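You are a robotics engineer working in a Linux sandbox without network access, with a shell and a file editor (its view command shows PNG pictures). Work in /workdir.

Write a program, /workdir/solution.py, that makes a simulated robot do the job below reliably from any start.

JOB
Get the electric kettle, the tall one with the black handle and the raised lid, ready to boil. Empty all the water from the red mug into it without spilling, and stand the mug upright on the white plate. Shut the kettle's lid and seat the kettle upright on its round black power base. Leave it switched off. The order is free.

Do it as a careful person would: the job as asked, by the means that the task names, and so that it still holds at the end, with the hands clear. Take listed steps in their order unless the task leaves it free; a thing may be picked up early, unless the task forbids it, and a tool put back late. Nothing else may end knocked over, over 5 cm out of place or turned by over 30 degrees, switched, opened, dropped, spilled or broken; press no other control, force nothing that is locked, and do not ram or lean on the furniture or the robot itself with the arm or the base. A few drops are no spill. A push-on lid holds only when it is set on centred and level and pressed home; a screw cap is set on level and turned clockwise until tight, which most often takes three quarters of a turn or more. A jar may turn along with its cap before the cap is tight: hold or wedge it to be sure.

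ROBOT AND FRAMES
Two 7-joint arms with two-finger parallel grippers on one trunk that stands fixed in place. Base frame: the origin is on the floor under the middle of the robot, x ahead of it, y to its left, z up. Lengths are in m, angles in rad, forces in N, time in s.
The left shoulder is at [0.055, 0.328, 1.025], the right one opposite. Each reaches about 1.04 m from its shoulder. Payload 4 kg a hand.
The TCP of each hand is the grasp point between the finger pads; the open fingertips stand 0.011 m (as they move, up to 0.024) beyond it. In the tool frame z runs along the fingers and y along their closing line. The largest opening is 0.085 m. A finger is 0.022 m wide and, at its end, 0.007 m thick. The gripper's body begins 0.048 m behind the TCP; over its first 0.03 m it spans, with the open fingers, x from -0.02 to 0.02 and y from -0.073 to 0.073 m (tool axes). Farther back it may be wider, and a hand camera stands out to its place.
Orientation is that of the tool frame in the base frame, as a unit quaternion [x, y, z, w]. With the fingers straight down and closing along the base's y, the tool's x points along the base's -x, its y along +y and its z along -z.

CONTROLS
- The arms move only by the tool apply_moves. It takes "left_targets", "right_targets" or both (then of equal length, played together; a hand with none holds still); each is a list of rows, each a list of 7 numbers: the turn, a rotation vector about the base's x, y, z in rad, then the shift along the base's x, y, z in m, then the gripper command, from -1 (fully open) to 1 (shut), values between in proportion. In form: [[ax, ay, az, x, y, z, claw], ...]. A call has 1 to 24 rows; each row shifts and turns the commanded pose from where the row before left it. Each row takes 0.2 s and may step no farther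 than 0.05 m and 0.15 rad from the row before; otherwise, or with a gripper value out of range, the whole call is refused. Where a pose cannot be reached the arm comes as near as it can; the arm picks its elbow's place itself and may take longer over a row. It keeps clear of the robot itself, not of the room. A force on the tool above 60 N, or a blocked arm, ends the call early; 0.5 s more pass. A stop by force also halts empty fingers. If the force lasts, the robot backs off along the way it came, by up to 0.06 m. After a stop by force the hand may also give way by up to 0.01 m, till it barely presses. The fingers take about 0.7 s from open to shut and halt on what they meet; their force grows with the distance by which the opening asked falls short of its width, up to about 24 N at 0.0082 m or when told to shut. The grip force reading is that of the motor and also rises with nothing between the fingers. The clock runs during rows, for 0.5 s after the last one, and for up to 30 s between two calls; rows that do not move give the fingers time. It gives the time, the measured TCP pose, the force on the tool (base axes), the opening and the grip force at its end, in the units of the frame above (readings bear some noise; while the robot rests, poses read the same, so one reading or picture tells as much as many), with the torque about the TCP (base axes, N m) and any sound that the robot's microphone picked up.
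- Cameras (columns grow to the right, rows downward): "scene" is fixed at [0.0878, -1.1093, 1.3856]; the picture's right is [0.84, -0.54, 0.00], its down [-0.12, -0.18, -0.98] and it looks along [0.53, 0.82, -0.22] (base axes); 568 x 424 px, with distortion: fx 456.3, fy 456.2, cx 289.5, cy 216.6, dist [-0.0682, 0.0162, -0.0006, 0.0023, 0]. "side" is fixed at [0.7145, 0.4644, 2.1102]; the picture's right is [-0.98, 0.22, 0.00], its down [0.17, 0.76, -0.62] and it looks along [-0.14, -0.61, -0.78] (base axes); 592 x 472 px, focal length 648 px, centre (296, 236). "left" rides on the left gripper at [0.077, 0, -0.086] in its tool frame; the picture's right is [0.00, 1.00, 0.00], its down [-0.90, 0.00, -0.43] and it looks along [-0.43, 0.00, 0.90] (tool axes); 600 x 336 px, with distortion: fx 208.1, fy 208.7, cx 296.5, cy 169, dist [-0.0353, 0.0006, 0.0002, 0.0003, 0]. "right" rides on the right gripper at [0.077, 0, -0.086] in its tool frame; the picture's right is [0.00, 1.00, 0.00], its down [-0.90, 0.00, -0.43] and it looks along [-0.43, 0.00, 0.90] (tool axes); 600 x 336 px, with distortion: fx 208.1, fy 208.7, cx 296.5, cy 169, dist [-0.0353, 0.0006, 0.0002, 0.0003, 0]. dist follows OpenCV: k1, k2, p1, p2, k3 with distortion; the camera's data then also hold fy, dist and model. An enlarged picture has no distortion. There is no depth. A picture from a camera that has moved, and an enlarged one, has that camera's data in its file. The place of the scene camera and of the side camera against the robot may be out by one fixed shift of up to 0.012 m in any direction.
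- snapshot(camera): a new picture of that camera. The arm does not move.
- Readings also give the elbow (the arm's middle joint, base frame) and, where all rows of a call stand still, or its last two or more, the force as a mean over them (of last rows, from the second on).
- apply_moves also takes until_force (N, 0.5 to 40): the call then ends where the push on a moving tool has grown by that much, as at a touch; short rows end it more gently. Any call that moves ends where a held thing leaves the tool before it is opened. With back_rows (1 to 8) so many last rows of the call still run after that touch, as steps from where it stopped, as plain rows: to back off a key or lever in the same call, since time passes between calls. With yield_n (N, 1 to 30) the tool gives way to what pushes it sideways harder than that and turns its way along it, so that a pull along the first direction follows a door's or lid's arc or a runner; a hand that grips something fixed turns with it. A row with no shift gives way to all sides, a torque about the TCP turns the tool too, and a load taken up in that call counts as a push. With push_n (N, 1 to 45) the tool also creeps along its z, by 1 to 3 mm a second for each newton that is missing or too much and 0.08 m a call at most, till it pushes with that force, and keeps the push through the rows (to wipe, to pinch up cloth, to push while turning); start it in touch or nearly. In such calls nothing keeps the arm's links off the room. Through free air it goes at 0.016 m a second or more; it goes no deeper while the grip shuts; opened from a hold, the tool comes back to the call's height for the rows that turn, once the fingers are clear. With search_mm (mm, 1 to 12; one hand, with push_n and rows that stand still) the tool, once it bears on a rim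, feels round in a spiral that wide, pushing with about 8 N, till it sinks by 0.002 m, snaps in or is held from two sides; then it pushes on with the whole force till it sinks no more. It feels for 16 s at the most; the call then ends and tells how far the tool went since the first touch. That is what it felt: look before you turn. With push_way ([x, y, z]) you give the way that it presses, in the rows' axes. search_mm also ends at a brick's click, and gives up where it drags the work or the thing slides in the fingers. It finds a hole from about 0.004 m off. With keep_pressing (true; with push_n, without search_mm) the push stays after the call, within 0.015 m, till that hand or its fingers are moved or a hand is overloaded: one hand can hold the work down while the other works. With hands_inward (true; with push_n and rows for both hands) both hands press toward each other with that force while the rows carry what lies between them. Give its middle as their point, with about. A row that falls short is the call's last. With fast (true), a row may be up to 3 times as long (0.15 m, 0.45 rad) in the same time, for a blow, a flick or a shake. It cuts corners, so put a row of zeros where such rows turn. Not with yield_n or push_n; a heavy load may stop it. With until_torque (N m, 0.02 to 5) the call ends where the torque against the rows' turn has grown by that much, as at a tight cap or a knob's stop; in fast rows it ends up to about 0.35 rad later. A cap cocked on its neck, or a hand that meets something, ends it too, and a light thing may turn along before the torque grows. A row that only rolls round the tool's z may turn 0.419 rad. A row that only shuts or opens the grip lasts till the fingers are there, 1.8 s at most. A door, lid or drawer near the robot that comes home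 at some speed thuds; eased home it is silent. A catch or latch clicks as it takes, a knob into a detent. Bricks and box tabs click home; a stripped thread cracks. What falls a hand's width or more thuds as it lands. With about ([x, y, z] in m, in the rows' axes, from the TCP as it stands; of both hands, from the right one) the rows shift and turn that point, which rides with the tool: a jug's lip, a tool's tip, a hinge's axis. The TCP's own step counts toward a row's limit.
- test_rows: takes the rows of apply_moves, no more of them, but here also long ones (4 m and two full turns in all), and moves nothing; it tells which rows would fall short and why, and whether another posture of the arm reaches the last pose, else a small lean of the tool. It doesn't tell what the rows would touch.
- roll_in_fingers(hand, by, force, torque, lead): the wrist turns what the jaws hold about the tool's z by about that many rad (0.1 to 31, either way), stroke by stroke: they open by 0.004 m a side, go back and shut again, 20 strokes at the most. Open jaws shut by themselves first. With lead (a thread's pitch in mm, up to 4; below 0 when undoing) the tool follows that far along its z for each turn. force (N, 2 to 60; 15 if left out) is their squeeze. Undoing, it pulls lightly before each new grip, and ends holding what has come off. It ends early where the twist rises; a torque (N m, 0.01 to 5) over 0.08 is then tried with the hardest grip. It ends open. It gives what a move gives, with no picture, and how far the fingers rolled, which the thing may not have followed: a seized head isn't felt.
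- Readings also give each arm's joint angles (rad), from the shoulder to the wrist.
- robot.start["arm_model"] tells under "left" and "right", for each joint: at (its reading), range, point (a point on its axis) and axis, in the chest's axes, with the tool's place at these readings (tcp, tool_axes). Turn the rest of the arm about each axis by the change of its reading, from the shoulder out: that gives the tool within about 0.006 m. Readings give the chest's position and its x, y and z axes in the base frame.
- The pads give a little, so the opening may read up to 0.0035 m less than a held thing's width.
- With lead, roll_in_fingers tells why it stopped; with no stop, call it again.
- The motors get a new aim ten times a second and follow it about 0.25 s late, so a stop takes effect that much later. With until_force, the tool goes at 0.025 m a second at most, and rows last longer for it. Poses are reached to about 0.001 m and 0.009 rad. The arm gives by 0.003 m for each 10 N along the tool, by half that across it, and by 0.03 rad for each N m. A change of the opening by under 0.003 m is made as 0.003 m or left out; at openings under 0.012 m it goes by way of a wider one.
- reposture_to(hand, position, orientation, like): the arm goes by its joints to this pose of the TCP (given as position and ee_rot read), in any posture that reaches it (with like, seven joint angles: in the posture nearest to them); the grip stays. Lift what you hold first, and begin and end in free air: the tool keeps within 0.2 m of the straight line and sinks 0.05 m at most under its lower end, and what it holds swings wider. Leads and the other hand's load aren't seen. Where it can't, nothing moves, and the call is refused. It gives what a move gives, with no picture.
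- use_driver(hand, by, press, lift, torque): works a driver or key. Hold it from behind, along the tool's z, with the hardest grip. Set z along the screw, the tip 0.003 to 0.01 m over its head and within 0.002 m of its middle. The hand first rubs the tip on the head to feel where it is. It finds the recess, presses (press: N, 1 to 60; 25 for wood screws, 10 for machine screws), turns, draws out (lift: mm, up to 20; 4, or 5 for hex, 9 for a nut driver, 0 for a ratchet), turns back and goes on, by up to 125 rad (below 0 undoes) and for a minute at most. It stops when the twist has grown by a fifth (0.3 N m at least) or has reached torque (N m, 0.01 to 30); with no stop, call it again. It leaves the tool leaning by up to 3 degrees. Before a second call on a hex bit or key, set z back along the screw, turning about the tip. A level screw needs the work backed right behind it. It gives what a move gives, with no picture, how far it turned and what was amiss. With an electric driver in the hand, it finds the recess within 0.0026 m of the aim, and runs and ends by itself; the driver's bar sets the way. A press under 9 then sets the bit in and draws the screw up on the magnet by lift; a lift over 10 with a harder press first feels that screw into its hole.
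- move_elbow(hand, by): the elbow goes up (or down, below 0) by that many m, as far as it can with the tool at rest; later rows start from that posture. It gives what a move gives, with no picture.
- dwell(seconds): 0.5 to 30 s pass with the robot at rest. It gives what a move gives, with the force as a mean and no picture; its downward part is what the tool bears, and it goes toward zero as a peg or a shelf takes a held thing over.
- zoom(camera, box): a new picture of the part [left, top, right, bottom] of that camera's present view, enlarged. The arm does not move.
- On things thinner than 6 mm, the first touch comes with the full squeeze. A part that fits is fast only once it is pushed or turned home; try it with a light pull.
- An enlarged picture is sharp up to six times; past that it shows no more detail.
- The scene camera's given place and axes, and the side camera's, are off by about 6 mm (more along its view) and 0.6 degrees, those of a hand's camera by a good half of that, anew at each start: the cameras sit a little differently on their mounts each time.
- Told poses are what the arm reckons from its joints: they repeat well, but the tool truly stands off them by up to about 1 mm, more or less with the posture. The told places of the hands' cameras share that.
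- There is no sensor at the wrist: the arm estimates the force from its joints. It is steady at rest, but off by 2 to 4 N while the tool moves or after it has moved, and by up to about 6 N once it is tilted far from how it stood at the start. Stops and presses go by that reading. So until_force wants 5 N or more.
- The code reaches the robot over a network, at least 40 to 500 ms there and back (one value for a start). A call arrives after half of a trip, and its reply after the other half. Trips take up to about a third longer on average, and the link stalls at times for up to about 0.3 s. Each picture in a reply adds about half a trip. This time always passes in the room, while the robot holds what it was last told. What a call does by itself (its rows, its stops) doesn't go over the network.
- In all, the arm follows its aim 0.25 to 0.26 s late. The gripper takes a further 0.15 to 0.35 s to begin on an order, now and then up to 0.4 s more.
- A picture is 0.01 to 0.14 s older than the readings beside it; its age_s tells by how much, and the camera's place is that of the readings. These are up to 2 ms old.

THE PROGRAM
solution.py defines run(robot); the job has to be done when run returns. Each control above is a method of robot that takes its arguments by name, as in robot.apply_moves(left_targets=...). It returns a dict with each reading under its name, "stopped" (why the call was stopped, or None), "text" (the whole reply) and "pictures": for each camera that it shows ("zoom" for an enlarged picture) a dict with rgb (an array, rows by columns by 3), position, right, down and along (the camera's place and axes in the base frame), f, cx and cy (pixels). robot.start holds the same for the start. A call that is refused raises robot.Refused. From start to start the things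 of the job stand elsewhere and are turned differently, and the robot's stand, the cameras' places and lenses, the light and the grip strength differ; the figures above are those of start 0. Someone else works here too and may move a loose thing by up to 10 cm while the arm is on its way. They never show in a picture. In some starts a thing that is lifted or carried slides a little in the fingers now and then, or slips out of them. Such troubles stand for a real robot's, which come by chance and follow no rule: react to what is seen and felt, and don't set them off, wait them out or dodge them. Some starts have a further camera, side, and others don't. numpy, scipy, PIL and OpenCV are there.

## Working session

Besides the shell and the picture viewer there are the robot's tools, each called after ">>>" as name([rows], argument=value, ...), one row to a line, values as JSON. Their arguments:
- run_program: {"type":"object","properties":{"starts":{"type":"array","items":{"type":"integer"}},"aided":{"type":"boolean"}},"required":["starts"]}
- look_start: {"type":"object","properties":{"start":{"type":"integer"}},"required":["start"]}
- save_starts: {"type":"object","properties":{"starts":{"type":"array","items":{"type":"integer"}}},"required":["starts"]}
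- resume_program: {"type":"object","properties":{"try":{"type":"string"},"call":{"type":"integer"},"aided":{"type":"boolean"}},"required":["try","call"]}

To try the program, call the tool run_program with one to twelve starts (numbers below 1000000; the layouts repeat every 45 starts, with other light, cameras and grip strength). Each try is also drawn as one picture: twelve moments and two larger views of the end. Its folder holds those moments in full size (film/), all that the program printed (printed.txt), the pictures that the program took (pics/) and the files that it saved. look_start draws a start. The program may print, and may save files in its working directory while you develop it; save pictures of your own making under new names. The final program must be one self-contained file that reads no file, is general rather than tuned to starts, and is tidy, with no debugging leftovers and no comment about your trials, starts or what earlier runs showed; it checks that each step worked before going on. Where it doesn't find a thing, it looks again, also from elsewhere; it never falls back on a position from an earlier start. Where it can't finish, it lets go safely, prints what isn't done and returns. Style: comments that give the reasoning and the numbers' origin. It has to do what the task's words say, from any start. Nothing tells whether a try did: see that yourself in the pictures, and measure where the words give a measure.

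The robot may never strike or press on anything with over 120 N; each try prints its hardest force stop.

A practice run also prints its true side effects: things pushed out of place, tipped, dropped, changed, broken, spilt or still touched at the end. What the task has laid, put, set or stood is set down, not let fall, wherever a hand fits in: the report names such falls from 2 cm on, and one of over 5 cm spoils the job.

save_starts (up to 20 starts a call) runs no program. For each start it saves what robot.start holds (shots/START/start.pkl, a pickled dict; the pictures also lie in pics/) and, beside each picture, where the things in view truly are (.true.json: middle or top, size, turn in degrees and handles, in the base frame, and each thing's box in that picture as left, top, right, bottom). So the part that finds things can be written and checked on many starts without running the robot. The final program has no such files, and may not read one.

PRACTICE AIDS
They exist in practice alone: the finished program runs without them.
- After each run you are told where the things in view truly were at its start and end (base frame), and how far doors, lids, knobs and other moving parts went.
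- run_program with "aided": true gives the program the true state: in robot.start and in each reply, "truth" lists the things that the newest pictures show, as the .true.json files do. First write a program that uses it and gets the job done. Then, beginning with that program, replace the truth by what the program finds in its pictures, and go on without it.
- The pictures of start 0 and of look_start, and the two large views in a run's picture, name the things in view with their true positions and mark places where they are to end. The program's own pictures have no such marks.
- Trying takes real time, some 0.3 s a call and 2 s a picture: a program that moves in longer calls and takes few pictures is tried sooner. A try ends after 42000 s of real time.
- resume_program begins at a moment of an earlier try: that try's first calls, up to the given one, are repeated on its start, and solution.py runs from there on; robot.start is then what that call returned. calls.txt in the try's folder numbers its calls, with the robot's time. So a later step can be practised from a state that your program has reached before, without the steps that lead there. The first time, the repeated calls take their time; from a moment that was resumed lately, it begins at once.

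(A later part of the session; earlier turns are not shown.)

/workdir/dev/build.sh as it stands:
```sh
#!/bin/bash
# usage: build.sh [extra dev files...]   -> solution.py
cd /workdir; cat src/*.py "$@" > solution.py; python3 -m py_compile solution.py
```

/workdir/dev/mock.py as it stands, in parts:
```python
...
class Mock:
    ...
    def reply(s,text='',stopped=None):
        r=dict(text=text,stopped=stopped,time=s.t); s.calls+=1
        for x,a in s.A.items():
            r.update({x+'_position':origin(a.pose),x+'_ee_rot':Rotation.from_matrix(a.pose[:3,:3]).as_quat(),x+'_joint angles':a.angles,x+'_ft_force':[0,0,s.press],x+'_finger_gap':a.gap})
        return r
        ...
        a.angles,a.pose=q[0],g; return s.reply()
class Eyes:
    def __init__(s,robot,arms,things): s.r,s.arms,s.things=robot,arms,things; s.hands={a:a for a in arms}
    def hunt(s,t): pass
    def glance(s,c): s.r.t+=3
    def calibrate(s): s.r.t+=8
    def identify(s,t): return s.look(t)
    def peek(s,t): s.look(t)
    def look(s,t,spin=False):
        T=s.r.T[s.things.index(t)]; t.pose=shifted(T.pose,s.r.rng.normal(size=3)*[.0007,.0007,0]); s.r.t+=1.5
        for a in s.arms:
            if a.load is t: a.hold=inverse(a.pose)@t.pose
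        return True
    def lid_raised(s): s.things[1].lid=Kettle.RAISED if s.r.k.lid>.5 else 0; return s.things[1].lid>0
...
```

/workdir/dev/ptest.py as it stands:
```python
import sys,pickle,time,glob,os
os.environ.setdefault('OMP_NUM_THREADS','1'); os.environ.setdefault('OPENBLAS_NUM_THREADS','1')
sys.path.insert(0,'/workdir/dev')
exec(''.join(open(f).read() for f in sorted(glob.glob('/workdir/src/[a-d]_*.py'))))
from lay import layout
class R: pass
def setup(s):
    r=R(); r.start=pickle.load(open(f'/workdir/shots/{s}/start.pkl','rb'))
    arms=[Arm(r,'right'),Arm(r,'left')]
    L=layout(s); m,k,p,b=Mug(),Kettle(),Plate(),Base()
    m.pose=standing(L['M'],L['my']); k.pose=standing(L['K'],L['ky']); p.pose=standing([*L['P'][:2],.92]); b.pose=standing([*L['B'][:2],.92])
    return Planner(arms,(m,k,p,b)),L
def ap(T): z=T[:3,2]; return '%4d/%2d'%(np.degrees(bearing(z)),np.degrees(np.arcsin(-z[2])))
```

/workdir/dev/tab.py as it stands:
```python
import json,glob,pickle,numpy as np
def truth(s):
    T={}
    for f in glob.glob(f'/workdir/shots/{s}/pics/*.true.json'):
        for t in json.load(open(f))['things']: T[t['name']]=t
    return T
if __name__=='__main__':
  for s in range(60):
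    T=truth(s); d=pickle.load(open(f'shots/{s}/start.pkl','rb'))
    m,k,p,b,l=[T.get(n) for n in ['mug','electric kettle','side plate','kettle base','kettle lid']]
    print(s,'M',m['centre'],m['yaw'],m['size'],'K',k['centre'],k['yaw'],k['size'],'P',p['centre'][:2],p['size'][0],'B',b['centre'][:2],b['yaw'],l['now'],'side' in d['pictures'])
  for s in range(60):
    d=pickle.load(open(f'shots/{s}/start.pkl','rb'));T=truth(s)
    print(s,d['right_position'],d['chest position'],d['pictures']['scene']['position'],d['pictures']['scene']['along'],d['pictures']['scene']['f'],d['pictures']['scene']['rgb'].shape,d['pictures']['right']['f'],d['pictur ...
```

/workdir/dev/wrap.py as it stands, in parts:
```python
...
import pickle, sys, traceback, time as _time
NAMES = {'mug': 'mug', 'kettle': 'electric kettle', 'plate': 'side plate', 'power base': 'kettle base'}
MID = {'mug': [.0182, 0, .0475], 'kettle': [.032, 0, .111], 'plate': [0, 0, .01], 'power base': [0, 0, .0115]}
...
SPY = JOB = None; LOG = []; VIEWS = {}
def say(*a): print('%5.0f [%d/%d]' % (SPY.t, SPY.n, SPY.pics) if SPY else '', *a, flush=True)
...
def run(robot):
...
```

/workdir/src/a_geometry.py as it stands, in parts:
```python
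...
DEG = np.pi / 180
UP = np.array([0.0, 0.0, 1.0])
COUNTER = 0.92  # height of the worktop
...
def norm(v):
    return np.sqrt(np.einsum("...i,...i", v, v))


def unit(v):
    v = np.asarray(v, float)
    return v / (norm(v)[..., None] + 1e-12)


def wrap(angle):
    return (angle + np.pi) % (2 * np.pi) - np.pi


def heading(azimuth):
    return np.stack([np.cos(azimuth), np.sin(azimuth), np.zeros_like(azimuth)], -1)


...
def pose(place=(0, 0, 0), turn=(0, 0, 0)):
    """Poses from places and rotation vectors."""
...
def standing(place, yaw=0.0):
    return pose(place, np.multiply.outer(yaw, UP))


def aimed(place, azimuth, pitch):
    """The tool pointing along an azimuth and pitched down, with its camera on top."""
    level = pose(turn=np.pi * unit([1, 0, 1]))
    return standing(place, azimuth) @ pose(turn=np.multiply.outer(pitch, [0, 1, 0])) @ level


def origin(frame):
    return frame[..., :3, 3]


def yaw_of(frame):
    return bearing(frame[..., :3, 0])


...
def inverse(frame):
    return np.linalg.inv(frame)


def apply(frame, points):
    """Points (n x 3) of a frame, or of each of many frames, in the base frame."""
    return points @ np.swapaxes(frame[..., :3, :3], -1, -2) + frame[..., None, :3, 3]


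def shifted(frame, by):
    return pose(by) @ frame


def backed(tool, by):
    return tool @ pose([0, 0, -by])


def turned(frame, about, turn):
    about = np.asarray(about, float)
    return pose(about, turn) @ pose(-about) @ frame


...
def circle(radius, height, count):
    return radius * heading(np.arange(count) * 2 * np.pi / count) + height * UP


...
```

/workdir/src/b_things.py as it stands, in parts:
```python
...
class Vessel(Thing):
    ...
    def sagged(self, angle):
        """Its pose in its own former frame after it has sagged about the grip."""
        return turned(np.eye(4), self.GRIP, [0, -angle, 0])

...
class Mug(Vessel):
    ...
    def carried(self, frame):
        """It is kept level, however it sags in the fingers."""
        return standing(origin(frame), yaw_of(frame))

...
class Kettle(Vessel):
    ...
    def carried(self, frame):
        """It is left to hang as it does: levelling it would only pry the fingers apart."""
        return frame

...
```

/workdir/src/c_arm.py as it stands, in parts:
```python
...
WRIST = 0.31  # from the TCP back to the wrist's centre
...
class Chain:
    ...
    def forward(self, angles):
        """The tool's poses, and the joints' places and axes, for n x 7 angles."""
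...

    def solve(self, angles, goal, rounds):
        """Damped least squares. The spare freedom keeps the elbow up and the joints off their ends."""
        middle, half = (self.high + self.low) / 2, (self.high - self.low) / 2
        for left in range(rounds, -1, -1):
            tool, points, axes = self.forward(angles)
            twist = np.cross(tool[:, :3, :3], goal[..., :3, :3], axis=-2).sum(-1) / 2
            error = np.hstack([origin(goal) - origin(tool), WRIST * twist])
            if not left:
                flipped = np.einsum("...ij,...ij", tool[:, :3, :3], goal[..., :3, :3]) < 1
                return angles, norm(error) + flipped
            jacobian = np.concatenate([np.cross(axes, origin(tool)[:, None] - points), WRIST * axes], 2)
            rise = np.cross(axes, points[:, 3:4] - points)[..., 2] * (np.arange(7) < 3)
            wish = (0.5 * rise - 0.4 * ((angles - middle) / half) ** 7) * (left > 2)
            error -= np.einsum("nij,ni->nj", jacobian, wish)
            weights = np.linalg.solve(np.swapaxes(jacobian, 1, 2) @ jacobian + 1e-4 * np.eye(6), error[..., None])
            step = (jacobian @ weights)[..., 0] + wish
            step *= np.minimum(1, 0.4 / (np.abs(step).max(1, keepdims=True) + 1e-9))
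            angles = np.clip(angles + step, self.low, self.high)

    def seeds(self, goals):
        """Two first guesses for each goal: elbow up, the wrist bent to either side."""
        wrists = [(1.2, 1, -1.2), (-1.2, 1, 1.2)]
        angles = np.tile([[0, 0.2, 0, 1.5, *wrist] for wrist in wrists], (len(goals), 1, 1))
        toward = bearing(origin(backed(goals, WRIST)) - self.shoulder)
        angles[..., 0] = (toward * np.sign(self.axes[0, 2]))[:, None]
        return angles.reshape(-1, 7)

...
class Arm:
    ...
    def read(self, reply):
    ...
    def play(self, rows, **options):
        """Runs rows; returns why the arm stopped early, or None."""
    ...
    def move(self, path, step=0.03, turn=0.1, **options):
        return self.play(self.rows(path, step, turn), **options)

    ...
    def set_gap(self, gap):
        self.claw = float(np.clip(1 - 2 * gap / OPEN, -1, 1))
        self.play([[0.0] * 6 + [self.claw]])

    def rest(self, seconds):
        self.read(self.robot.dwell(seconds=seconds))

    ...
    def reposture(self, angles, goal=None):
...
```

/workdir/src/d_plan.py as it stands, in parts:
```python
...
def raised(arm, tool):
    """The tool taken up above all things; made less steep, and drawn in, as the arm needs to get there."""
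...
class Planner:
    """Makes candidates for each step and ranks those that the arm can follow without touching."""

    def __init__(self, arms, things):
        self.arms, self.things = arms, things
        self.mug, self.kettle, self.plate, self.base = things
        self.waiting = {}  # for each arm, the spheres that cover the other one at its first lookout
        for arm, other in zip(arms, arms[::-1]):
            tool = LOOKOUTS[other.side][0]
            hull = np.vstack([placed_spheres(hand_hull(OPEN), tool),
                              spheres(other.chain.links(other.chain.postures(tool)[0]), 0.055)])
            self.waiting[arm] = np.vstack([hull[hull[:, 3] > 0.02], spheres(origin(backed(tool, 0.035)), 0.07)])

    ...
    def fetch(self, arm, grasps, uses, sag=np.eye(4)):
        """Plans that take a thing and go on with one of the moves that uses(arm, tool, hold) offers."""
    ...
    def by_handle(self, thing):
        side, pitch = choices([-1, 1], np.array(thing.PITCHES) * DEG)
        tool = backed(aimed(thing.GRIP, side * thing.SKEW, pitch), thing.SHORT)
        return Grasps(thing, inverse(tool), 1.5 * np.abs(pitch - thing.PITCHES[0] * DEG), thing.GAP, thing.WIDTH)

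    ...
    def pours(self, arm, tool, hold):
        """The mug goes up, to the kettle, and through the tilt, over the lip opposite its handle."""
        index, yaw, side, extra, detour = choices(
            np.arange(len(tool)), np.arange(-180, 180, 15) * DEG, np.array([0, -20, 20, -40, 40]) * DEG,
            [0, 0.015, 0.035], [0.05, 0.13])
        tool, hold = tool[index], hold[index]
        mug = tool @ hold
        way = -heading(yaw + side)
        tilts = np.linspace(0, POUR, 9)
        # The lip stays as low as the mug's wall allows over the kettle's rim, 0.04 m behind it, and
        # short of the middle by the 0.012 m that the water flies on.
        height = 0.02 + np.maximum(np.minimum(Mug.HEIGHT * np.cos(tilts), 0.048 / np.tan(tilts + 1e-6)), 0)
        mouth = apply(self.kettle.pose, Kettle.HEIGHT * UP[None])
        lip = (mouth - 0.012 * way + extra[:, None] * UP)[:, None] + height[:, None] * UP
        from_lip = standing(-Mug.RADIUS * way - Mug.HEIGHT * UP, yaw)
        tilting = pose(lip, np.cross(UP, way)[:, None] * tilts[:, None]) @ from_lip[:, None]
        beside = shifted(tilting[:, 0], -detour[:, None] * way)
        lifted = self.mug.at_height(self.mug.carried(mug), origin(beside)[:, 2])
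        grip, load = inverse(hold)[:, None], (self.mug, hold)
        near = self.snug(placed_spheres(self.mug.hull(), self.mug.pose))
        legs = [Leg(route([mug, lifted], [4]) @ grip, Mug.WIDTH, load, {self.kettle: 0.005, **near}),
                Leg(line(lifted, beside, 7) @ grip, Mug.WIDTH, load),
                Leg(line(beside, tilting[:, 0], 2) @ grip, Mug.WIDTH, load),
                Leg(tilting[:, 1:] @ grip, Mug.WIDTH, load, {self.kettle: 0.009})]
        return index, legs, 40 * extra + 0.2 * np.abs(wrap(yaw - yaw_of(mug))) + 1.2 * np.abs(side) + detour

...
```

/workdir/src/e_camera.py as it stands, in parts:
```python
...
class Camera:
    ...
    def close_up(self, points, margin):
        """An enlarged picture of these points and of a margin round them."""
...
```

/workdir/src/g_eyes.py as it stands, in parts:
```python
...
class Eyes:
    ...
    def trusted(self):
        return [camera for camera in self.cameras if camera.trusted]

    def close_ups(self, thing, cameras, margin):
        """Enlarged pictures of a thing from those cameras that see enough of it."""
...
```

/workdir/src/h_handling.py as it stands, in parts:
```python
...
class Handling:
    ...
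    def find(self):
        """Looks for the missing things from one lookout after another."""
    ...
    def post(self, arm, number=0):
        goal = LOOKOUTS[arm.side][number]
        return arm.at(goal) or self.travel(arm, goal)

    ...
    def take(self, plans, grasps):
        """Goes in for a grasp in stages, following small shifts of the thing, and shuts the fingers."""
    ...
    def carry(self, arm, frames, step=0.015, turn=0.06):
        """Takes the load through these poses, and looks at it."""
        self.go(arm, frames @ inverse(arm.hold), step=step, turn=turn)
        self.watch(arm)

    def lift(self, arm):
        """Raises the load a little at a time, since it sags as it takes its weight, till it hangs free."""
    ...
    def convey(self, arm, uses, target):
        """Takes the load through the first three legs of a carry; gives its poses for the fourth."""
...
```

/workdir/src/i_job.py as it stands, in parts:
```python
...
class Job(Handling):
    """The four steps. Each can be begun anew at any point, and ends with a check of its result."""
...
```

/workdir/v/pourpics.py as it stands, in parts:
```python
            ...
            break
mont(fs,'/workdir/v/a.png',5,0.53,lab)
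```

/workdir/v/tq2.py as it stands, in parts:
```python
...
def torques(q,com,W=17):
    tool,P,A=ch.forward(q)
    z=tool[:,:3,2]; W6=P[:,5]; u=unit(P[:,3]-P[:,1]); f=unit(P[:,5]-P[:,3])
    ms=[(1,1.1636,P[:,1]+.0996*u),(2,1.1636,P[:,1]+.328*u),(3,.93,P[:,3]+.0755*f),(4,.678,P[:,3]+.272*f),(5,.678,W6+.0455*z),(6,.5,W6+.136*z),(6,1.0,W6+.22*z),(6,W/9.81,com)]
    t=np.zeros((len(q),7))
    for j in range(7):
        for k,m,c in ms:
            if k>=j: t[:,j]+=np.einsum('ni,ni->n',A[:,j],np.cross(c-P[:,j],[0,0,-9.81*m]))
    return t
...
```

```bash
cd /workdir && cp -r src old/src_1830 && python - <<'E'
import re
p='src/c_arm.py'; s=open(p).read()
s=s.replace('''    def solve(self, angles, goal, rounds):
        """Damped least squares. The spare freedom keeps the elbow up and the joints off their ends."""
        middle, half = (self.high + self.low) / 2, (self.high - self.low) / 2
''','''    def solve(self, angles, goal, rounds, swing=0.0):
        """Damped least squares. The spare freedom keeps the joints off their ends, and the elbow
        up or swung to the left by an angle about the line from the shoulder to the wrist."""
        middle, half = (self.high + self.low) / 2, (self.high - self.low) / 2
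        line_out = unit(origin(backed(goal, WRIST)) - self.shoulder)
        aside, swing = unit(np.cross(UP, line_out)), np.asarray(swing)[..., None]
        lean = (np.cos(swing) * np.cross(line_out, aside) + np.sin(swing) * aside)[..., None, :]
''')
s=s.replace("rise = np.cross(axes, points[:, 3:4] - points)[..., 2] * (np.arange(7) < 3)","rise = (np.cross(axes, points[:, 3:4] - points) * lean).sum(-1) * (np.arange(7) < 3)")
open(p,'w').write(s)
E
cat > dev/x1.py <<'E'

# ======== experiment 1
POURS = {(.57, .01): (.33, .015), (.64, 0.): (.33, -.012), (.64, -.02): (.6, 0.), (.55, .01): (.33, .025), (.55, -.11): (.6, .015), (.53, -.13): (.2, .02)}
HOLDS = {(.57, -.07, 124): (40, 10, 0), (.67, .03, 138): (50, 10, 45), (.66, -.02, 113): (0, 10, 0), (.6, .02, 159): (40, 25, 30), (.65, .09, -96): (40, 10, 45), (.59, .02, -105): (25, 10, 0)}
PK = {(.57, .01): 153, (.64, 0.): 162, (.64, -.02): 140, (.55, .01): -7, (.55, -.11): -16, (.53, -.13): 39}
def tpose(name):
    T = SPY.T; t = T[NAMES[name]]; c, yaw = np.array(t['centre']), t['yaw'] * DEG
    return standing(c - np.array(MID[name])[0] * heading(yaw) - MID[name][2] * UP, yaw)
def elbow_swing(arm):
    P = arm.chain.forward(arm.angles[None])[1][0]; e = unit(P[5] - P[1]); a = unit(np.cross(UP, e)); u = np.cross(e, a)
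    return np.arctan2((P[3] - P[1]) @ a, (P[3] - P[1]) @ u) / DEG
def torques(ch, q, com, W):
    tool, P, A = ch.forward(q)
    z = tool[:, :3, 2]; W6 = P[:, 5]; u = unit(P[:, 3] - P[:, 1]); f = unit(P[:, 5] - P[:, 3])
    ms = [(1,1.1636,P[:,1]+.0996*u),(2,1.1636,P[:,1]+.328*u),(3,.93,P[:,3]+.0755*f),(4,.678,P[:,3]+.272*f),(5,.678,W6+.0455*z),(6,.5,W6+.136*z),(6,1.0,W6+.22*z),(6,W/9.81,com)]
    t = np.zeros((len(q), 7))
    for j in range(7):
        for k, m, c in ms:
            if k >= j: t[:, j] += np.einsum('ni,ni->n', A[:, j], np.cross(c - P[:, j], [0, 0, -9.81 * m]))
    return t
def kettle_test(job, phi, pitch, swing):
    arm, k = job.right, job.kettle
    for t in job.things: t.pose = tpose(t.name)
    job.post(job.left)
    side = -1 if yaw_of(k.pose) > 0 else 1
    grip = backed(aimed([.1135, 0, .146 if phi else .172], side * 92 * DEG, pitch * DEG), .003) @ pose(turn=[0, 0, side * phi * DEG])
    g = (.026 + .022 * np.sin(phi * DEG)) / np.cos(phi * DEG); gap = min(g + (.016 if phi else .02), .081)
    grasp = k.pose @ grip; ready = backed(grasp, .08); high = shifted(ready, .15 * UP)
    q, e = arm.chain.solve(arm.chain.seeds(high[None]), high, 60, side * swing * DEG); q = q[np.argmin(np.abs(q[:, 6]) + 1000 * e)]
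    say('variant', phi, pitch, swing, 'gap', g, gap, 'q', q, e)
    say('repost', arm.reposture(q, high), arm.angles, 'swing %.0f' % elbow_swing(arm))
    arm.set_gap(gap); arm.move(ready); say('ready', arm.angles, 'swing %.0f' % elbow_swing(arm))
    say(arm.move(grasp, step=.005, until_force=9), 'swing %.0f' % elbow_swing(arm))
    hold = inverse(grip)
    def show(what, pics=('left',)):
        for c in job.eyes.cameras:
            if c.name in pics: c.close_up(apply(arm.pose @ hold, np.array([[0, 0, 0], [.12, 0, .22], [-.06, 0, .22]])), .04)
        t = SPY.T['electric kettle']; f = arm.pose @ hold; com = apply(f, np.array([[.01, 0, .08]]))
        say(what, 'gap %.4f' % arm.gap, 'F', arm.force.round(1), *(['tilt', t['tilt'], 'dyaw %.0f' % (wrap(t['yaw'] * DEG - yaw_of(f)) / DEG), 'off', (np.array(t['centre']) - apply(f, np.array([MID['kettle']]))[0]) * 1000] if pics else []),
            'd %.3f z %.3f' % (norm((origin(f) - arm.chain.shoulder)[:2]), origin(f)[2]), 'sw %.0f' % elbow_swing(arm), 'tq', torques(arm.chain, arm.angles[None], com, 14.5)[0, [1, 3, 4, 5]].round(1), 'q', arm.angles.round(2))
    show('in', ('left', 'right', 'side')); arm.set_gap(0); show('shut')
    arm.move(shifted(grasp, .04 * UP), step=.005); show('lifted', ('left', 'right', 'side'))
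    arm.move(shifted(grasp, .13 * UP), step=.012); show('high')
    base = arm.pose; f = base @ hold
    for a in (15, -15):
        arm.move(turned(base, origin(base), a * DEG * f[:3, 0]), turn=.06); show('roll %d' % a)
    arm.move(base, turn=.06); show('back')
    S = arm.chain.shoulder; az = -12 * DEG
    def at(d): return standing(S * [1, 1, 0] + d * heading(az) + (COUNTER + .13) * UP, az - side * 128 * DEG) @ grip
    say(arm.move(at(.72), step=.02, turn=.07)); show('at .72')
    def out(d):
        while d < .93:
            d += .025; stopped = arm.move(at(d), step=.012); show('out %.3f' % d, ())
            if stopped: break
        return d
    d = out(.72); show('end', ('left', 'side'))
    arm.move(at(d - .1), step=.012); show('in', ())
    try:
        arm.read(job.right.robot.move_elbow(hand='right', by=-.07)); show('elbow', ())
    except SPY.Refused: pass
    out(d - .1); show('end', ('left', 'side'))
def pour_test(job, rate, early):
    say('variant', rate, early)
    Planner.EARLY = early
    job.find(); arm, mug = job.right, job.mug
    job.eyes.cameras = [c for c in job.eyes.cameras if c.name != 'right']
    grasps = job.planner.by_handle(mug)
    job.take(job.planner.fetch(arm, grasps, job.planner.pours, mug.sagged(mug.SAG)), grasps); job.lift(arm)
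    for _ in range(3):
        try: tilting = job.convey(arm, job.planner.pours, job.kettle); break
        except Retry: pass
    upright = mug.carried(mug.pose)
    job.carry(arm, tilting[:2], turn=.06)
    rows = arm.rows(tilting[2:] @ inverse(arm.hold), .04, rate * .2); say('rows', len(rows))
    arm.play(rows[:24]); job.eyes.look(mug)
    if rows[24:]: arm.play(rows[24:])
    arm.rest(1.5)
    arm.move(np.concatenate([tilting[::-1], upright[None]]) @ inverse(arm.hold), step=0.02, turn=0.09)
    job.eyes.close_ups(mug, job.eyes.trusted(), .01)
    for c in job.eyes.trusted(): c.close_up(job.kettle.place + circle(.16, 0, 8), .02)
def work(job, steps):
    for arm in job.arms: arm.move(raised(arm, arm.pose), step=0.04)
    K = tpose('kettle')
    for key, v in HOLDS.items():
        if norm(origin(K)[:2] - key[:2]) < .012 and abs(yaw_of(K) / DEG - key[2]) < 2: return kettle_test(job, *v)
    for key, v in POURS.items():
        if norm(origin(K)[:2] - key[:2]) < .012 and abs(yaw_of(K) / DEG - PK[key]) < 2: return pour_test(job, *v)
Job.work = work
E
python - <<'E'
p='/workdir/src/d_plan.py'; s=open(p).read()
old=s[s.index("        # The lip stays as low as"):s.index("        from_lip = standing(")]
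new='''        # At first the water clings to the mug's wall and runs back along it, so the lip begins beyond
        # the middle of the mouth; later the water flies on, and the lip draws back. It stays as low
        # as the mug's wall allows over the kettle's rim.
        ahead = np.interp(tilts, [60 * DEG, 90 * DEG], [self.EARLY, -0.012])
        height = 0.014 + np.maximum(np.minimum(Mug.HEIGHT * np.cos(tilts), (ahead + 0.057) / np.tan(tilts + 1e-6)), 0.006)
        mouth = apply(self.kettle.pose, Kettle.HEIGHT * UP[None]) + extra[:, None] * UP
        lip = mouth[:, None] + ahead[:, None] * way[:, None] + height[:, None] * UP
'''
s=s.replace(old,new).replace('''    def __init__(self, arms, things):
        self.arms, self.things = arms, things
        self.mug, self.kettle, self.plate, self.base = things
        self.waiting''','''    EARLY = 0.015

    def __init__(self, arms, things):
        self.arms, self.things = arms, things
        self.mug, self.kettle, self.plate, self.base = things
        self.waiting''')
open(p,'w').write(s)
E
cat > v/l3.py <<'E'
exec(open('/workdir/dev/ptest.py').read().split('def ap(')[0])
for s,e in ((2,.015),(3,-.012),(17,0),(20,.025),(29,.015),(42,.02)):
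    Planner.EARLY=e
    pl,L=setup(s); a=pl.arms[0]
    P=pl.fetch(a,pl.by_handle(pl.mug),pl.pours,pl.mug.sagged(pl.mug.SAG))
    print(s,'pour %.1f'%(P[0].cost if P else 99),flush=True)
E
python v/l3.py; sed -n 1,80p dev/mock.py
```

```text
2 pour 1.7
3 pour 2.6
17 pour 2.5
20 pour 1.6
29 pour 1.7
42 pour 2.5
import sys,pickle,time,glob,os,traceback
os.environ.setdefault('OMP_NUM_THREADS','1'); os.environ.setdefault('OPENBLAS_NUM_THREADS','1')
sys.path.insert(0,'/workdir/dev')
exec(compile(''.join(open(f).read() for f in sorted(glob.glob('/workdir/src/*.py'))),'/workdir/solution.py','exec'))
from lay import layout
np.set_printoptions(precision=3,suppress=True,linewidth=170)
class Refused(Exception): pass
class Mock:
    Refused=Refused
    def __init__(s,n,seed=0,jit=0,move=False):
        s.start=pickle.load(open(f'/workdir/shots/{n}/start.pkl','rb')); s.rng=np.random.default_rng(seed*100+n); L=layout(n)
        s.T=m,k,p,b=Mug(),Kettle(),Plate(),Base(); s.m,s.k,s.p,s.b=s.T
        m.pose=standing(L['M'],L['my']+(s.rng.uniform(-3.2,3.2) if jit else 0)); k.pose=standing(L['K'],L['ky']+(s.rng.uniform(-3.2,3.2) if jit else 0)); p.pose=standing([*L['P'][:2],.92]); b.pose=standing([*L['B'][:2],.92])
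        if jit:
            while s.clash(m) or s.clash(k): m.pose=standing(L['M'],s.rng.uniform(-3.2,3.2)); k.pose=standing(L['K'],s.rng.uniform(-3.2,3.2))
        s.A={x:Arm(s,x) for x in('right','left')}; s.t=0; s.log=[]; s.held={}; s.press=0; s.latched=False; s.poured=0; s.hits={}; s.move=move; s.calls=0; s.rep=0; s.L=L
    def clash(s,t,room=.004):
        h=placed_spheres(t.hull(),t.pose) if t.HANDLE is not None else spheres(t.place+circle(t.RADIUS-.005,.01,24),.005)
        return any((o.distance(h[:,:3])-h[:,3]).min()<room for o in s.T if o is not t)
    def reply(s,text='',stopped=None):
        r=dict(text=text,stopped=stopped,time=s.t); s.calls+=1
        for x,a in s.A.items():
            r.update({x+'_position':origin(a.pose),x+'_ee_rot':Rotation.from_matrix(a.pose[:3,:3]).as_quat(),x+'_joint angles':a.angles,x+'_ft_force':[0,0,s.press],x+'_finger_gap':a.gap})
        return r
    def floor(s,t):
        for d in (s.p,s.b):
            if norm((t.place-d.place)[:2])<d.RADIUS-.02: return origin(d.seat())[2]
        return COUNTER
    def check(s,x):
        a=s.A[x]; h=a.hull(); ld=s.held.get(x)
        for t in s.T:
            if ld and ld[0] is t: continue
            d=(t.distance(h[:,:3])-h[:,3]).min()
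            if d<-.002 and not (t is s.k and a.gap<.002): s.hit('hand-'+t.name,d)
            if ld:
                g=placed_spheres(ld[0].hull(),ld[0].pose); d=(t.distance(g[:,:3])-g[:,3]).min()
                if d<-.001 and not (t in(s.p,s.b) and s.floor(ld[0])>COUNTER): s.hit(ld[0].name+'-'+t.name,d)
    def hit(s,w,d): w=w+'@'+s.stage; s.hits[w]=min(s.hits.get(w,0),round(d*1000))
    def disturb(s):
        t=s.T[s.rng.integers(4)]
        if any(h[0] is t for h in s.held.values()) or (t is s.p and s.floor(s.m)>COUNTER) or (t is s.b and s.floor(s.k)>COUNTER): return
        old=t.pose; o=s.L['o']
        for _ in range(50):
            t.pose=shifted(old,s.rng.uniform(.04,.1)*heading(s.rng.uniform(0,6.3)))
            if not s.clash(t,.01) and o[0]-.15+t.RADIUS*.8<t.place[0]<o[0]+.44-t.RADIUS and s.floor(t)==(COUNTER if t.HANDLE is not None else s.floor(t)) and all((t.distance(a.hull()[:,:3])-a.hull()[:,3]).min()>.05 for a in s.A.values()):
                s.move=False; s.log.append('MOVED '+t.name); return
        t.pose=old
    def apply_moves(s,until_force=None,**k):
        (key,rows),=k.items(); x=key.split('_')[0]; a=s.A[x]; cmd=a.pose; text=''; s.t+=.7; assert 1<=len(rows)<=24
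        if s.move and s.t>25 and s.rng.random()<.06: s.disturb()
        for r in rows:
            r=np.array(r); assert norm(r[:3])<=.15 and norm(r[3:6])<=.05,r
            s.t+=max(.2,norm(r[3:6])/.025 if until_force else 0); new=shifted(turned(cmd,origin(cmd),r[:3]),r[3:6]); gap=(1-r[6])/2*OPEN
            tip=apply(new,np.array([[0,0,fingertip(0)]]))[0]
            if a.gap<.002 and s.k.lid>.5 and s.k.distance(tip[None])[0]<.004 and tip[2]>1.15: s.k.lid=3*DEG
            knob=apply(s.k.pose@s.k.lid_frame(),Kettle.KNOB[None])[0]
            if a.gap<.002 and s.k.lid<.5 and norm((tip-knob)[:2])<.015 and tip[2]<knob[2]+.004 and r[5]<0:
                if until_force: return s.reply('','force')
                s.press+=4
                if s.press>20 and not s.latched: s.latched=True; text+='\nheard: click'; s.k.lid=0
                continue
            if r[5]>0: s.press=0
            cmd=new; q,e=a.chain.solve(a.angles[None],cmd,8); a.angles=q[0]; a.pose=cmd if e[0]<.004 else a.chain.forward(q)[0][0]
            if x not in s.held and gap<a.gap-.003 and gap<.001:
                for t in (s.m,s.k):
                    if to_polyline(apply(inverse(t.pose),origin(a.pose)[None]),t.HANDLE)[0]<.014: s.held[x]=[t,inverse(a.pose)@t.pose,s.rng.uniform(3,20 if t is s.m else 10)*DEG,0]; a.gap=t.WIDTH
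                if x not in s.held and norm((origin(a.pose)-s.m.place)[:2])<.01 and a.pose[2,3]<1.02: s.held[x]=[s.m,inverse(a.pose)@s.m.pose,0,0]; a.gap=.078
            if x in s.held and gap>a.gap:
                t=s.held.pop(x)[0]; fall=t.bottom(t.pose)-s.floor(t)
                if fall>.004 or tilt_of(t.pose)>.1: s.log.append('FALL %s %.3f %.0f'%(t.name,fall,tilt_of(t.pose)/DEG))
                t.pose=standing([*t.place[:2],s.floor(t)],yaw_of(t.pose))
            if x not in s.held: a.gap=gap
            else:
                H=s.held[x]; t=H[0]
                def at(sag):
                    f=a.pose@H[1]; return turned(f,origin(a.pose),-sag*f[:3,1])
                while H[3]<H[2] and t.bottom(at(H[3]+.005))>s.floor(t): H[3]+=.005
                while H[3]>0 and t.bottom(at(H[3]))<s.floor(t) and tilt_of(at(H[3]-.005))<tilt_of(at(H[3])): H[3]-=.005
                t.pose=at(H[3])
                if t is s.m:
```

```bash
cd /workdir && sed -n 80,150p dev/mock.py; cat > v/dry.py <<'E'
import sys,os
src=open('/workdir/dev/mock.py').read()
exec(src[:src.index('class MockEyes')] if 'class MockEyes' in src else src[:src.index('class Eyes')])
exec(open('/workdir/dev/wrap.py').read()); exec(open(sys.argv[1]).read())
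from tab import truth
os.chdir('/workdir/v')
for n in eval(sys.argv[2]):
    m=Mock(n); m.stage='x'; m.start['truth']=list(truth(n).values())
    m.zoom=lambda camera,box: dict(text='',pictures={'zoom':m.start['pictures'][camera]})
    m.move_elbow=lambda hand,by: m.reply()
    run(m); print(open('out.txt').read()[:int(sys.argv[3])], m.hits)
E
```

```text
                if t is s.m:
                    lip=apply(t.pose,circle(.039,.095,36)); lip=lip[lip[:,2].argmin()]; over=norm((lip-s.k.place)[:2])
                    if tilt_of(t.pose)>max(s.poured,25*DEG):
                        s.poured=tilt_of(t.pose)
                        if over>.035: s.log.append('SPILL %.3f %.0f'%(over,s.poured/DEG))
                if t.bottom(t.pose)<s.floor(t)-.002:
                    if until_force: return s.reply('','force')
                    s.hit('floor',t.bottom(t.pose)-s.floor(t))
            s.check(x)
        return s.reply(text)
    def dwell(s,seconds): s.t+=seconds; return s.reply()
    def test_rows(s,**k):
        (key,rows),=k.items(); a=s.A[key.split('_')[0]]; cmd=a.pose; P=[]; assert len(rows)<=24
        for r in rows: cmd=shifted(turned(cmd,origin(cmd),r[:3]),r[3:6]); P.append(cmd)
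        q=a.angles[None]
        for g in P:
            q,e=a.chain.solve(q,g,12)
            if e[0]>.004: return s.reply('would fall short')
        return s.reply()
    def reposture_to(s,hand,position,orientation,like):
        a=s.A[hand]; g=pose(position,Rotation.from_quat(orientation).as_rotvec()); q,e=a.chain.solve(np.array(like)[None],g,30); s.t+=8; s.rep+=1
        if e[0]>.004: raise Refused()
        a.angles,a.pose=q[0],g; return s.reply()
class Eyes:
    def __init__(s,robot,arms,things): s.r,s.arms,s.things=robot,arms,things; s.hands={a:a for a in arms}
    def hunt(s,t): pass
    def glance(s,c): s.r.t+=3
    def calibrate(s): s.r.t+=8
    def identify(s,t): return s.look(t)
    def peek(s,t): s.look(t)
    def look(s,t,spin=False):
        T=s.r.T[s.things.index(t)]; t.pose=shifted(T.pose,s.r.rng.normal(size=3)*[.0007,.0007,0]); s.r.t+=1.5
        for a in s.arms:
            if a.load is t: a.hold=inverse(a.pose)@t.pose
        return True
    def lid_raised(s): s.things[1].lid=Kettle.RAISED if s.r.k.lid>.5 else 0; return s.things[1].lid>0
def wrapped(cls,name,r):
    f=getattr(cls,name)
    def g(s,*a,**k):
        old=R.stage; R.stage=name
        if name=='swivel': y=yaw_of(a[0].pose)
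        try:
            out=f(s,*a,**k)
            if name=='swivel': R.log.append('%s:%s %d>%d'%(a[1][0].arm.side[0],a[0].name[:3],y/DEG,yaw_of(a[0].pose)/DEG))
            if name=='arranged': R.log.append('c%.1f'%out[0].cost if out else 'c-')
            return out
        finally: R.stage=old
    setattr(cls,name,g)
for n in ('swivel','arranged','take','lift','convey','set_down','release','withdraw','travel','empty_mug','shut_lid','put_back'): wrapped(Job,n,None)
_init=Retry.__init__
Retry.__init__=lambda s,m:(R.log.append('RETRY(%s)'%m),_init(s,m))[1]
if __name__=='__main__':
  seed=int(sys.argv[2]) if len(sys.argv)>2 else 0
  for n in eval(sys.argv[1]):
    R=Mock(n,seed,jit=seed>0,move=seed>1); R.stage=''; t0=time.time(); my,ky=yaw_of(R.m.pose)/DEG,yaw_of(R.k.pose)/DEG
    import io,contextlib; o=io.StringIO()
    try:
        with contextlib.redirect_stdout(o): run(R)
    except Exception: print(traceback.format_exc()[-700:])
    ok=R.latched and R.poured>100*DEG and norm((R.m.place-R.p.place)[:2])<.03 and norm((R.k.place-R.b.place)[:2])<.008
    print('%2d %s m%d k%d t%.0f+%.0f rep%d'%(n,'ok ' if ok else 'BAD',my,ky,R.t,time.time()-t0,R.rep),' '.join(R.log),R.hits or '','' if ok else o.getvalue().strip(),flush=True)
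```

```bash
cd /workdir && cat > v/dry.py <<'E'
import sys,os
src=open('/workdir/dev/mock.py').read()
exec(src[:src.index('class Eyes')])
exec(open('/workdir/dev/wrap.py').read()); exec(open(sys.argv[1]).read())
from tab import truth
os.chdir('/workdir/v')
for n in eval(sys.argv[2]):
    m=Mock(n); m.stage='x'; m.start['truth']=list(truth(n).values())
    m.zoom=lambda camera,box: dict(text='',pictures={'zoom':m.start['pictures'][camera]})
    m.move_elbow=lambda hand,by: m.reply()
    SPY=None; run(m); print(open('out.txt').read()[:int(sys.argv[3])], m.hits)
E
python v/dry.py dev/x1.py "[34]" 2500 | cut -c1-220; python v/dry.py dev/x1.py "[16,11,12,31,9]" 420 | cut -c1-220
```

```text
   10 [4/0] variant 50 10 45 gap 0.06666739853544333 0.081 q [-0.523  0.733 -1.753  1.996  2.276  0.653 -0.795] [0. 0.]
   18 [5/0] repost True [-0.561  0.6   -1.644  1.996  2.394  0.516 -1.015] swing -46
   21 [7/0] ready [-0.328  1.061 -1.519  2.246  2.767  1.008 -1.   ] swing -67
   26 [8/0] None swing -66
   26 [11/3] in gap 0.0810 F [0. 0. 0.] tilt 0 dyaw 0 off [ 0. -0.  0.] d 0.717 z 0.920 sw -66 tq [24.6  7.7 -6.7 -2.2] q [-0.19  1.12 -1.42  2.02  2.8   0.92 -0.96]
   27 [13/4] shut gap 0.0260 F [0. 0. 0.] tilt 0 dyaw 0 off [ 0. -0.  0.] d 0.717 z 0.920 sw -66 tq [24.6  7.7 -6.7 -2.2] q [-0.19  1.12 -1.42  2.02  2.8   0.92 -0.96]
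   30 [17/7] lifted gap 0.0260 F [0. 0. 0.] tilt 0 dyaw 0 off [  0.   0. -40.] d 0.717 z 0.960 sw -61 tq [23.7  9.9 -6.3 -2.4] q [-0.21  1.   -1.43  1.98  2.72  0.83 -0.99]
   32 [19/8] high gap 0.0260 F [0. 0. 0.] tilt 0 dyaw -0 off [   0.   -0. -130.] d 0.717 z 1.050 sw -49 tq [21.3 14.6 -5.2 -2.5] q [-0.26  0.73 -1.41  1.85  2.49  0.58 -1.  ]
   34 [21/9] roll 15 gap 0.0260 F [0. 0. 0.] tilt 0 dyaw -0 off [   6.219    6.907 -130.446] d 0.681 z 1.054 sw 2 tq [26.6 19.9  0.  -3.2] q [ 0.72  0.26  0.14  1.65  2.02 -0.23 -1.08]
   37 [23/10] roll -15 gap 0.0260 F [0. 0. 0.] tilt 0 dyaw -0 off [  -6.084   -6.757 -131.975] d 0.753 z 1.056 sw 5 tq [27.8 17.   0.9  7.7] q [ 0.76  0.43  0.22  2.01  0.28 -0.99  0.59]
   39 [25/11] back gap 0.0260 F [0. 0. 0.] tilt 0 dyaw -0 off [   0.   -0. -130.] d 0.717 z 1.050 sw 2 tq [26.8 19.1  0.3  6.7] q [ 0.68  0.29  0.1   1.88  0.51 -0.48  0.42]
   46 [27/11] None
   46 [28/12] at .72 gap 0.0260 F [0. 0. 0.] tilt 0 dyaw 22 off [ -95.138  504.635 -130.   ] d 0.720 z 1.050 sw 5 tq [27.2 17.4  4.5  3.9] q [-0.27  0.35  0.23  1.8   1.28 -0.96 -0.13]
   48 [29/12] out 0.745 gap 0.0260 F [0. 0. 0.] d 0.745 z 1.050 sw 3 tq [28.6 17.7  4.4  3.7] q [-0.32  0.4   0.16  1.72  1.3  -0.93 -0.15]
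   50 [30/12] out 0.770 gap 0.0260 F [0. 0. 0.] d 0.770 z 1.050 sw 2 tq [30.  18.1  4.3  3.5] q [-0.34  0.45  0.11  1.64  1.32 -0.89 -0.18]
   51 [31/12] out 0.795 gap 0.0260 F [0. 0. 0.] d 0.795 z 1.050 sw 2 tq [31.4 18.4  4.3  3.3] q [-0.36  0.5   0.08  1.55  1.35 -0.87 -0.22]
   53 [32/12] out 0.820 gap 0.0260 F [0. 0. 0.] d 0.820 z 1.050 sw 2 tq [32.9 18.7  4.3  2.9] q [-0.36  0.55  0.07  1.46  1.38 -0.85 -0.27]
   55 [33/12] out 0.845 gap 0.0260 F [0. 0. 0.] d 0.845 z 1.050 sw 2 tq [34.4 19.   4.3  2.5] q [-0.35  0.6   0.06  1.36  1.41 -0.83 -0.33]
   56 [34/12] out 0.870 gap 0.0260 F [0. 0. 0.] d 0.870 z {}
   13 [3/0] variant 40 10 0 gap 0.0524007814085394 0.06840078140853939 q [ 0.873 -0.197  0.007  2.279 -0.771 -0.443  1.365] [0. 0.]
   21 [4/0] repost True [ 0.831 -0.197 -0.027  2.278 -0.755 -0.435  1.346] swing 1
   24 [6/0] ready [ 0.738  0.236 -0.148  2.531 -0.364 -1.118  0.841] swing -3
   28 [7/0] None swing -5
   28 [10/3] in gap 0.0684 F [0. 0. 0.] tilt 0 dyaw 0 off [-0. -0.  0.] d 0.571 z 0.920 sw -5 tq [22. {}
   13 [3/0] variant 0 10 0 gap 0.026 0.046 q [ 1.031  0.117  0.083  1.89  -1.241 -0.606  1.051] [0. 0.]
   21 [4/0] repost True [ 1.026  0.117  0.078  1.89  -1.241 -0.607  1.051] swing 1
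   24 [6/0] ready [ 0.971  0.372  0.018  2.153 -0.766 -0.904  0.414] swing -0
   29 [7/0] None swing 0
   29 [10/3] in gap 0.0460 F [0. 0. 0.] tilt 0 dyaw 0 off [0. 0. 0.] d 0.667 z 0.920 sw 0 tq [27.5 14.7 -2.9  7.1] q [ 0.87  0.51  {}
   13 [3/0] variant 40 25 30 gap 0.0524007814085394 0.06840078140853939 q [ 0.758 -0.031  0.549  1.8    1.982 -0.932 -0.942] [0. 0.]
   21 [4/0] repost True [ 0.728 -0.029  0.52   1.799  1.98  -0.933 -0.942] swing -1
   24 [6/0] ready [ 0.636  0.165  0.506  2.146  1.526 -0.945 -0.28 ] swing 5
   29 [7/0] None swing 3
   29 [10/3] in gap 0.0684 F [0. 0. 0.] tilt 0 dyaw 0 off [0. 0. 0.] d 0.638 z 0.920 sw 3 tq [24.2 15 {'hand-kettle@x': -3}
   10 [4/0] variant 40 10 45 gap 0.0524007814085394 0.06840078140853939 q [-1.245 -0.551 -1.793  1.788 -1.926 -0.473  0.551] [0. 0.]
   18 [5/0] repost True [-1.361 -0.418 -2.056  1.791 -1.733 -0.652  0.447] swing 27
   21 [7/0] ready [-1.487 -0.699 -2.167  2.016 -1.324 -0.602 -0.292] swing 34
   26 [8/0] None swing 37
   26 [11/3] in gap 0.0684 F [0. 0. 0.] tilt 0 dyaw 0 off [-0.  0.  0.] d 0.725 z 0.920 sw 37 tq [- {}
   13 [3/0] variant 25 10 0 gap 0.03894659437243475 0.05494659437243475 q [-1.118 -0.334 -2.017  1.887 -1.819 -0.984  0.717] [0. 0.]
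   21 [4/0] repost True [-1.118 -0.334 -2.018  1.887 -1.819 -0.984  0.717] swing 23
   24 [6/0] ready [-1.303 -0.644 -2.16   2.122 -1.652 -0.787  0.151] swing 32
   29 [7/0] None swing 34
   29 [10/3] in gap 0.0549 F [0. 0. 0.] tilt 0 dyaw 0 off [ 0. -0.  0.] d 0.628 z 0.920 sw 34 tq [- {}
```

```bash
cd /workdir && sed -i 's/\.146 if phi else \.172/.146 - .0003 * (pitch - 10) if phi else .172/' dev/x1.py && dev/build.sh dev/wrap.py dev/x1.py
```

```text
(no output)
```

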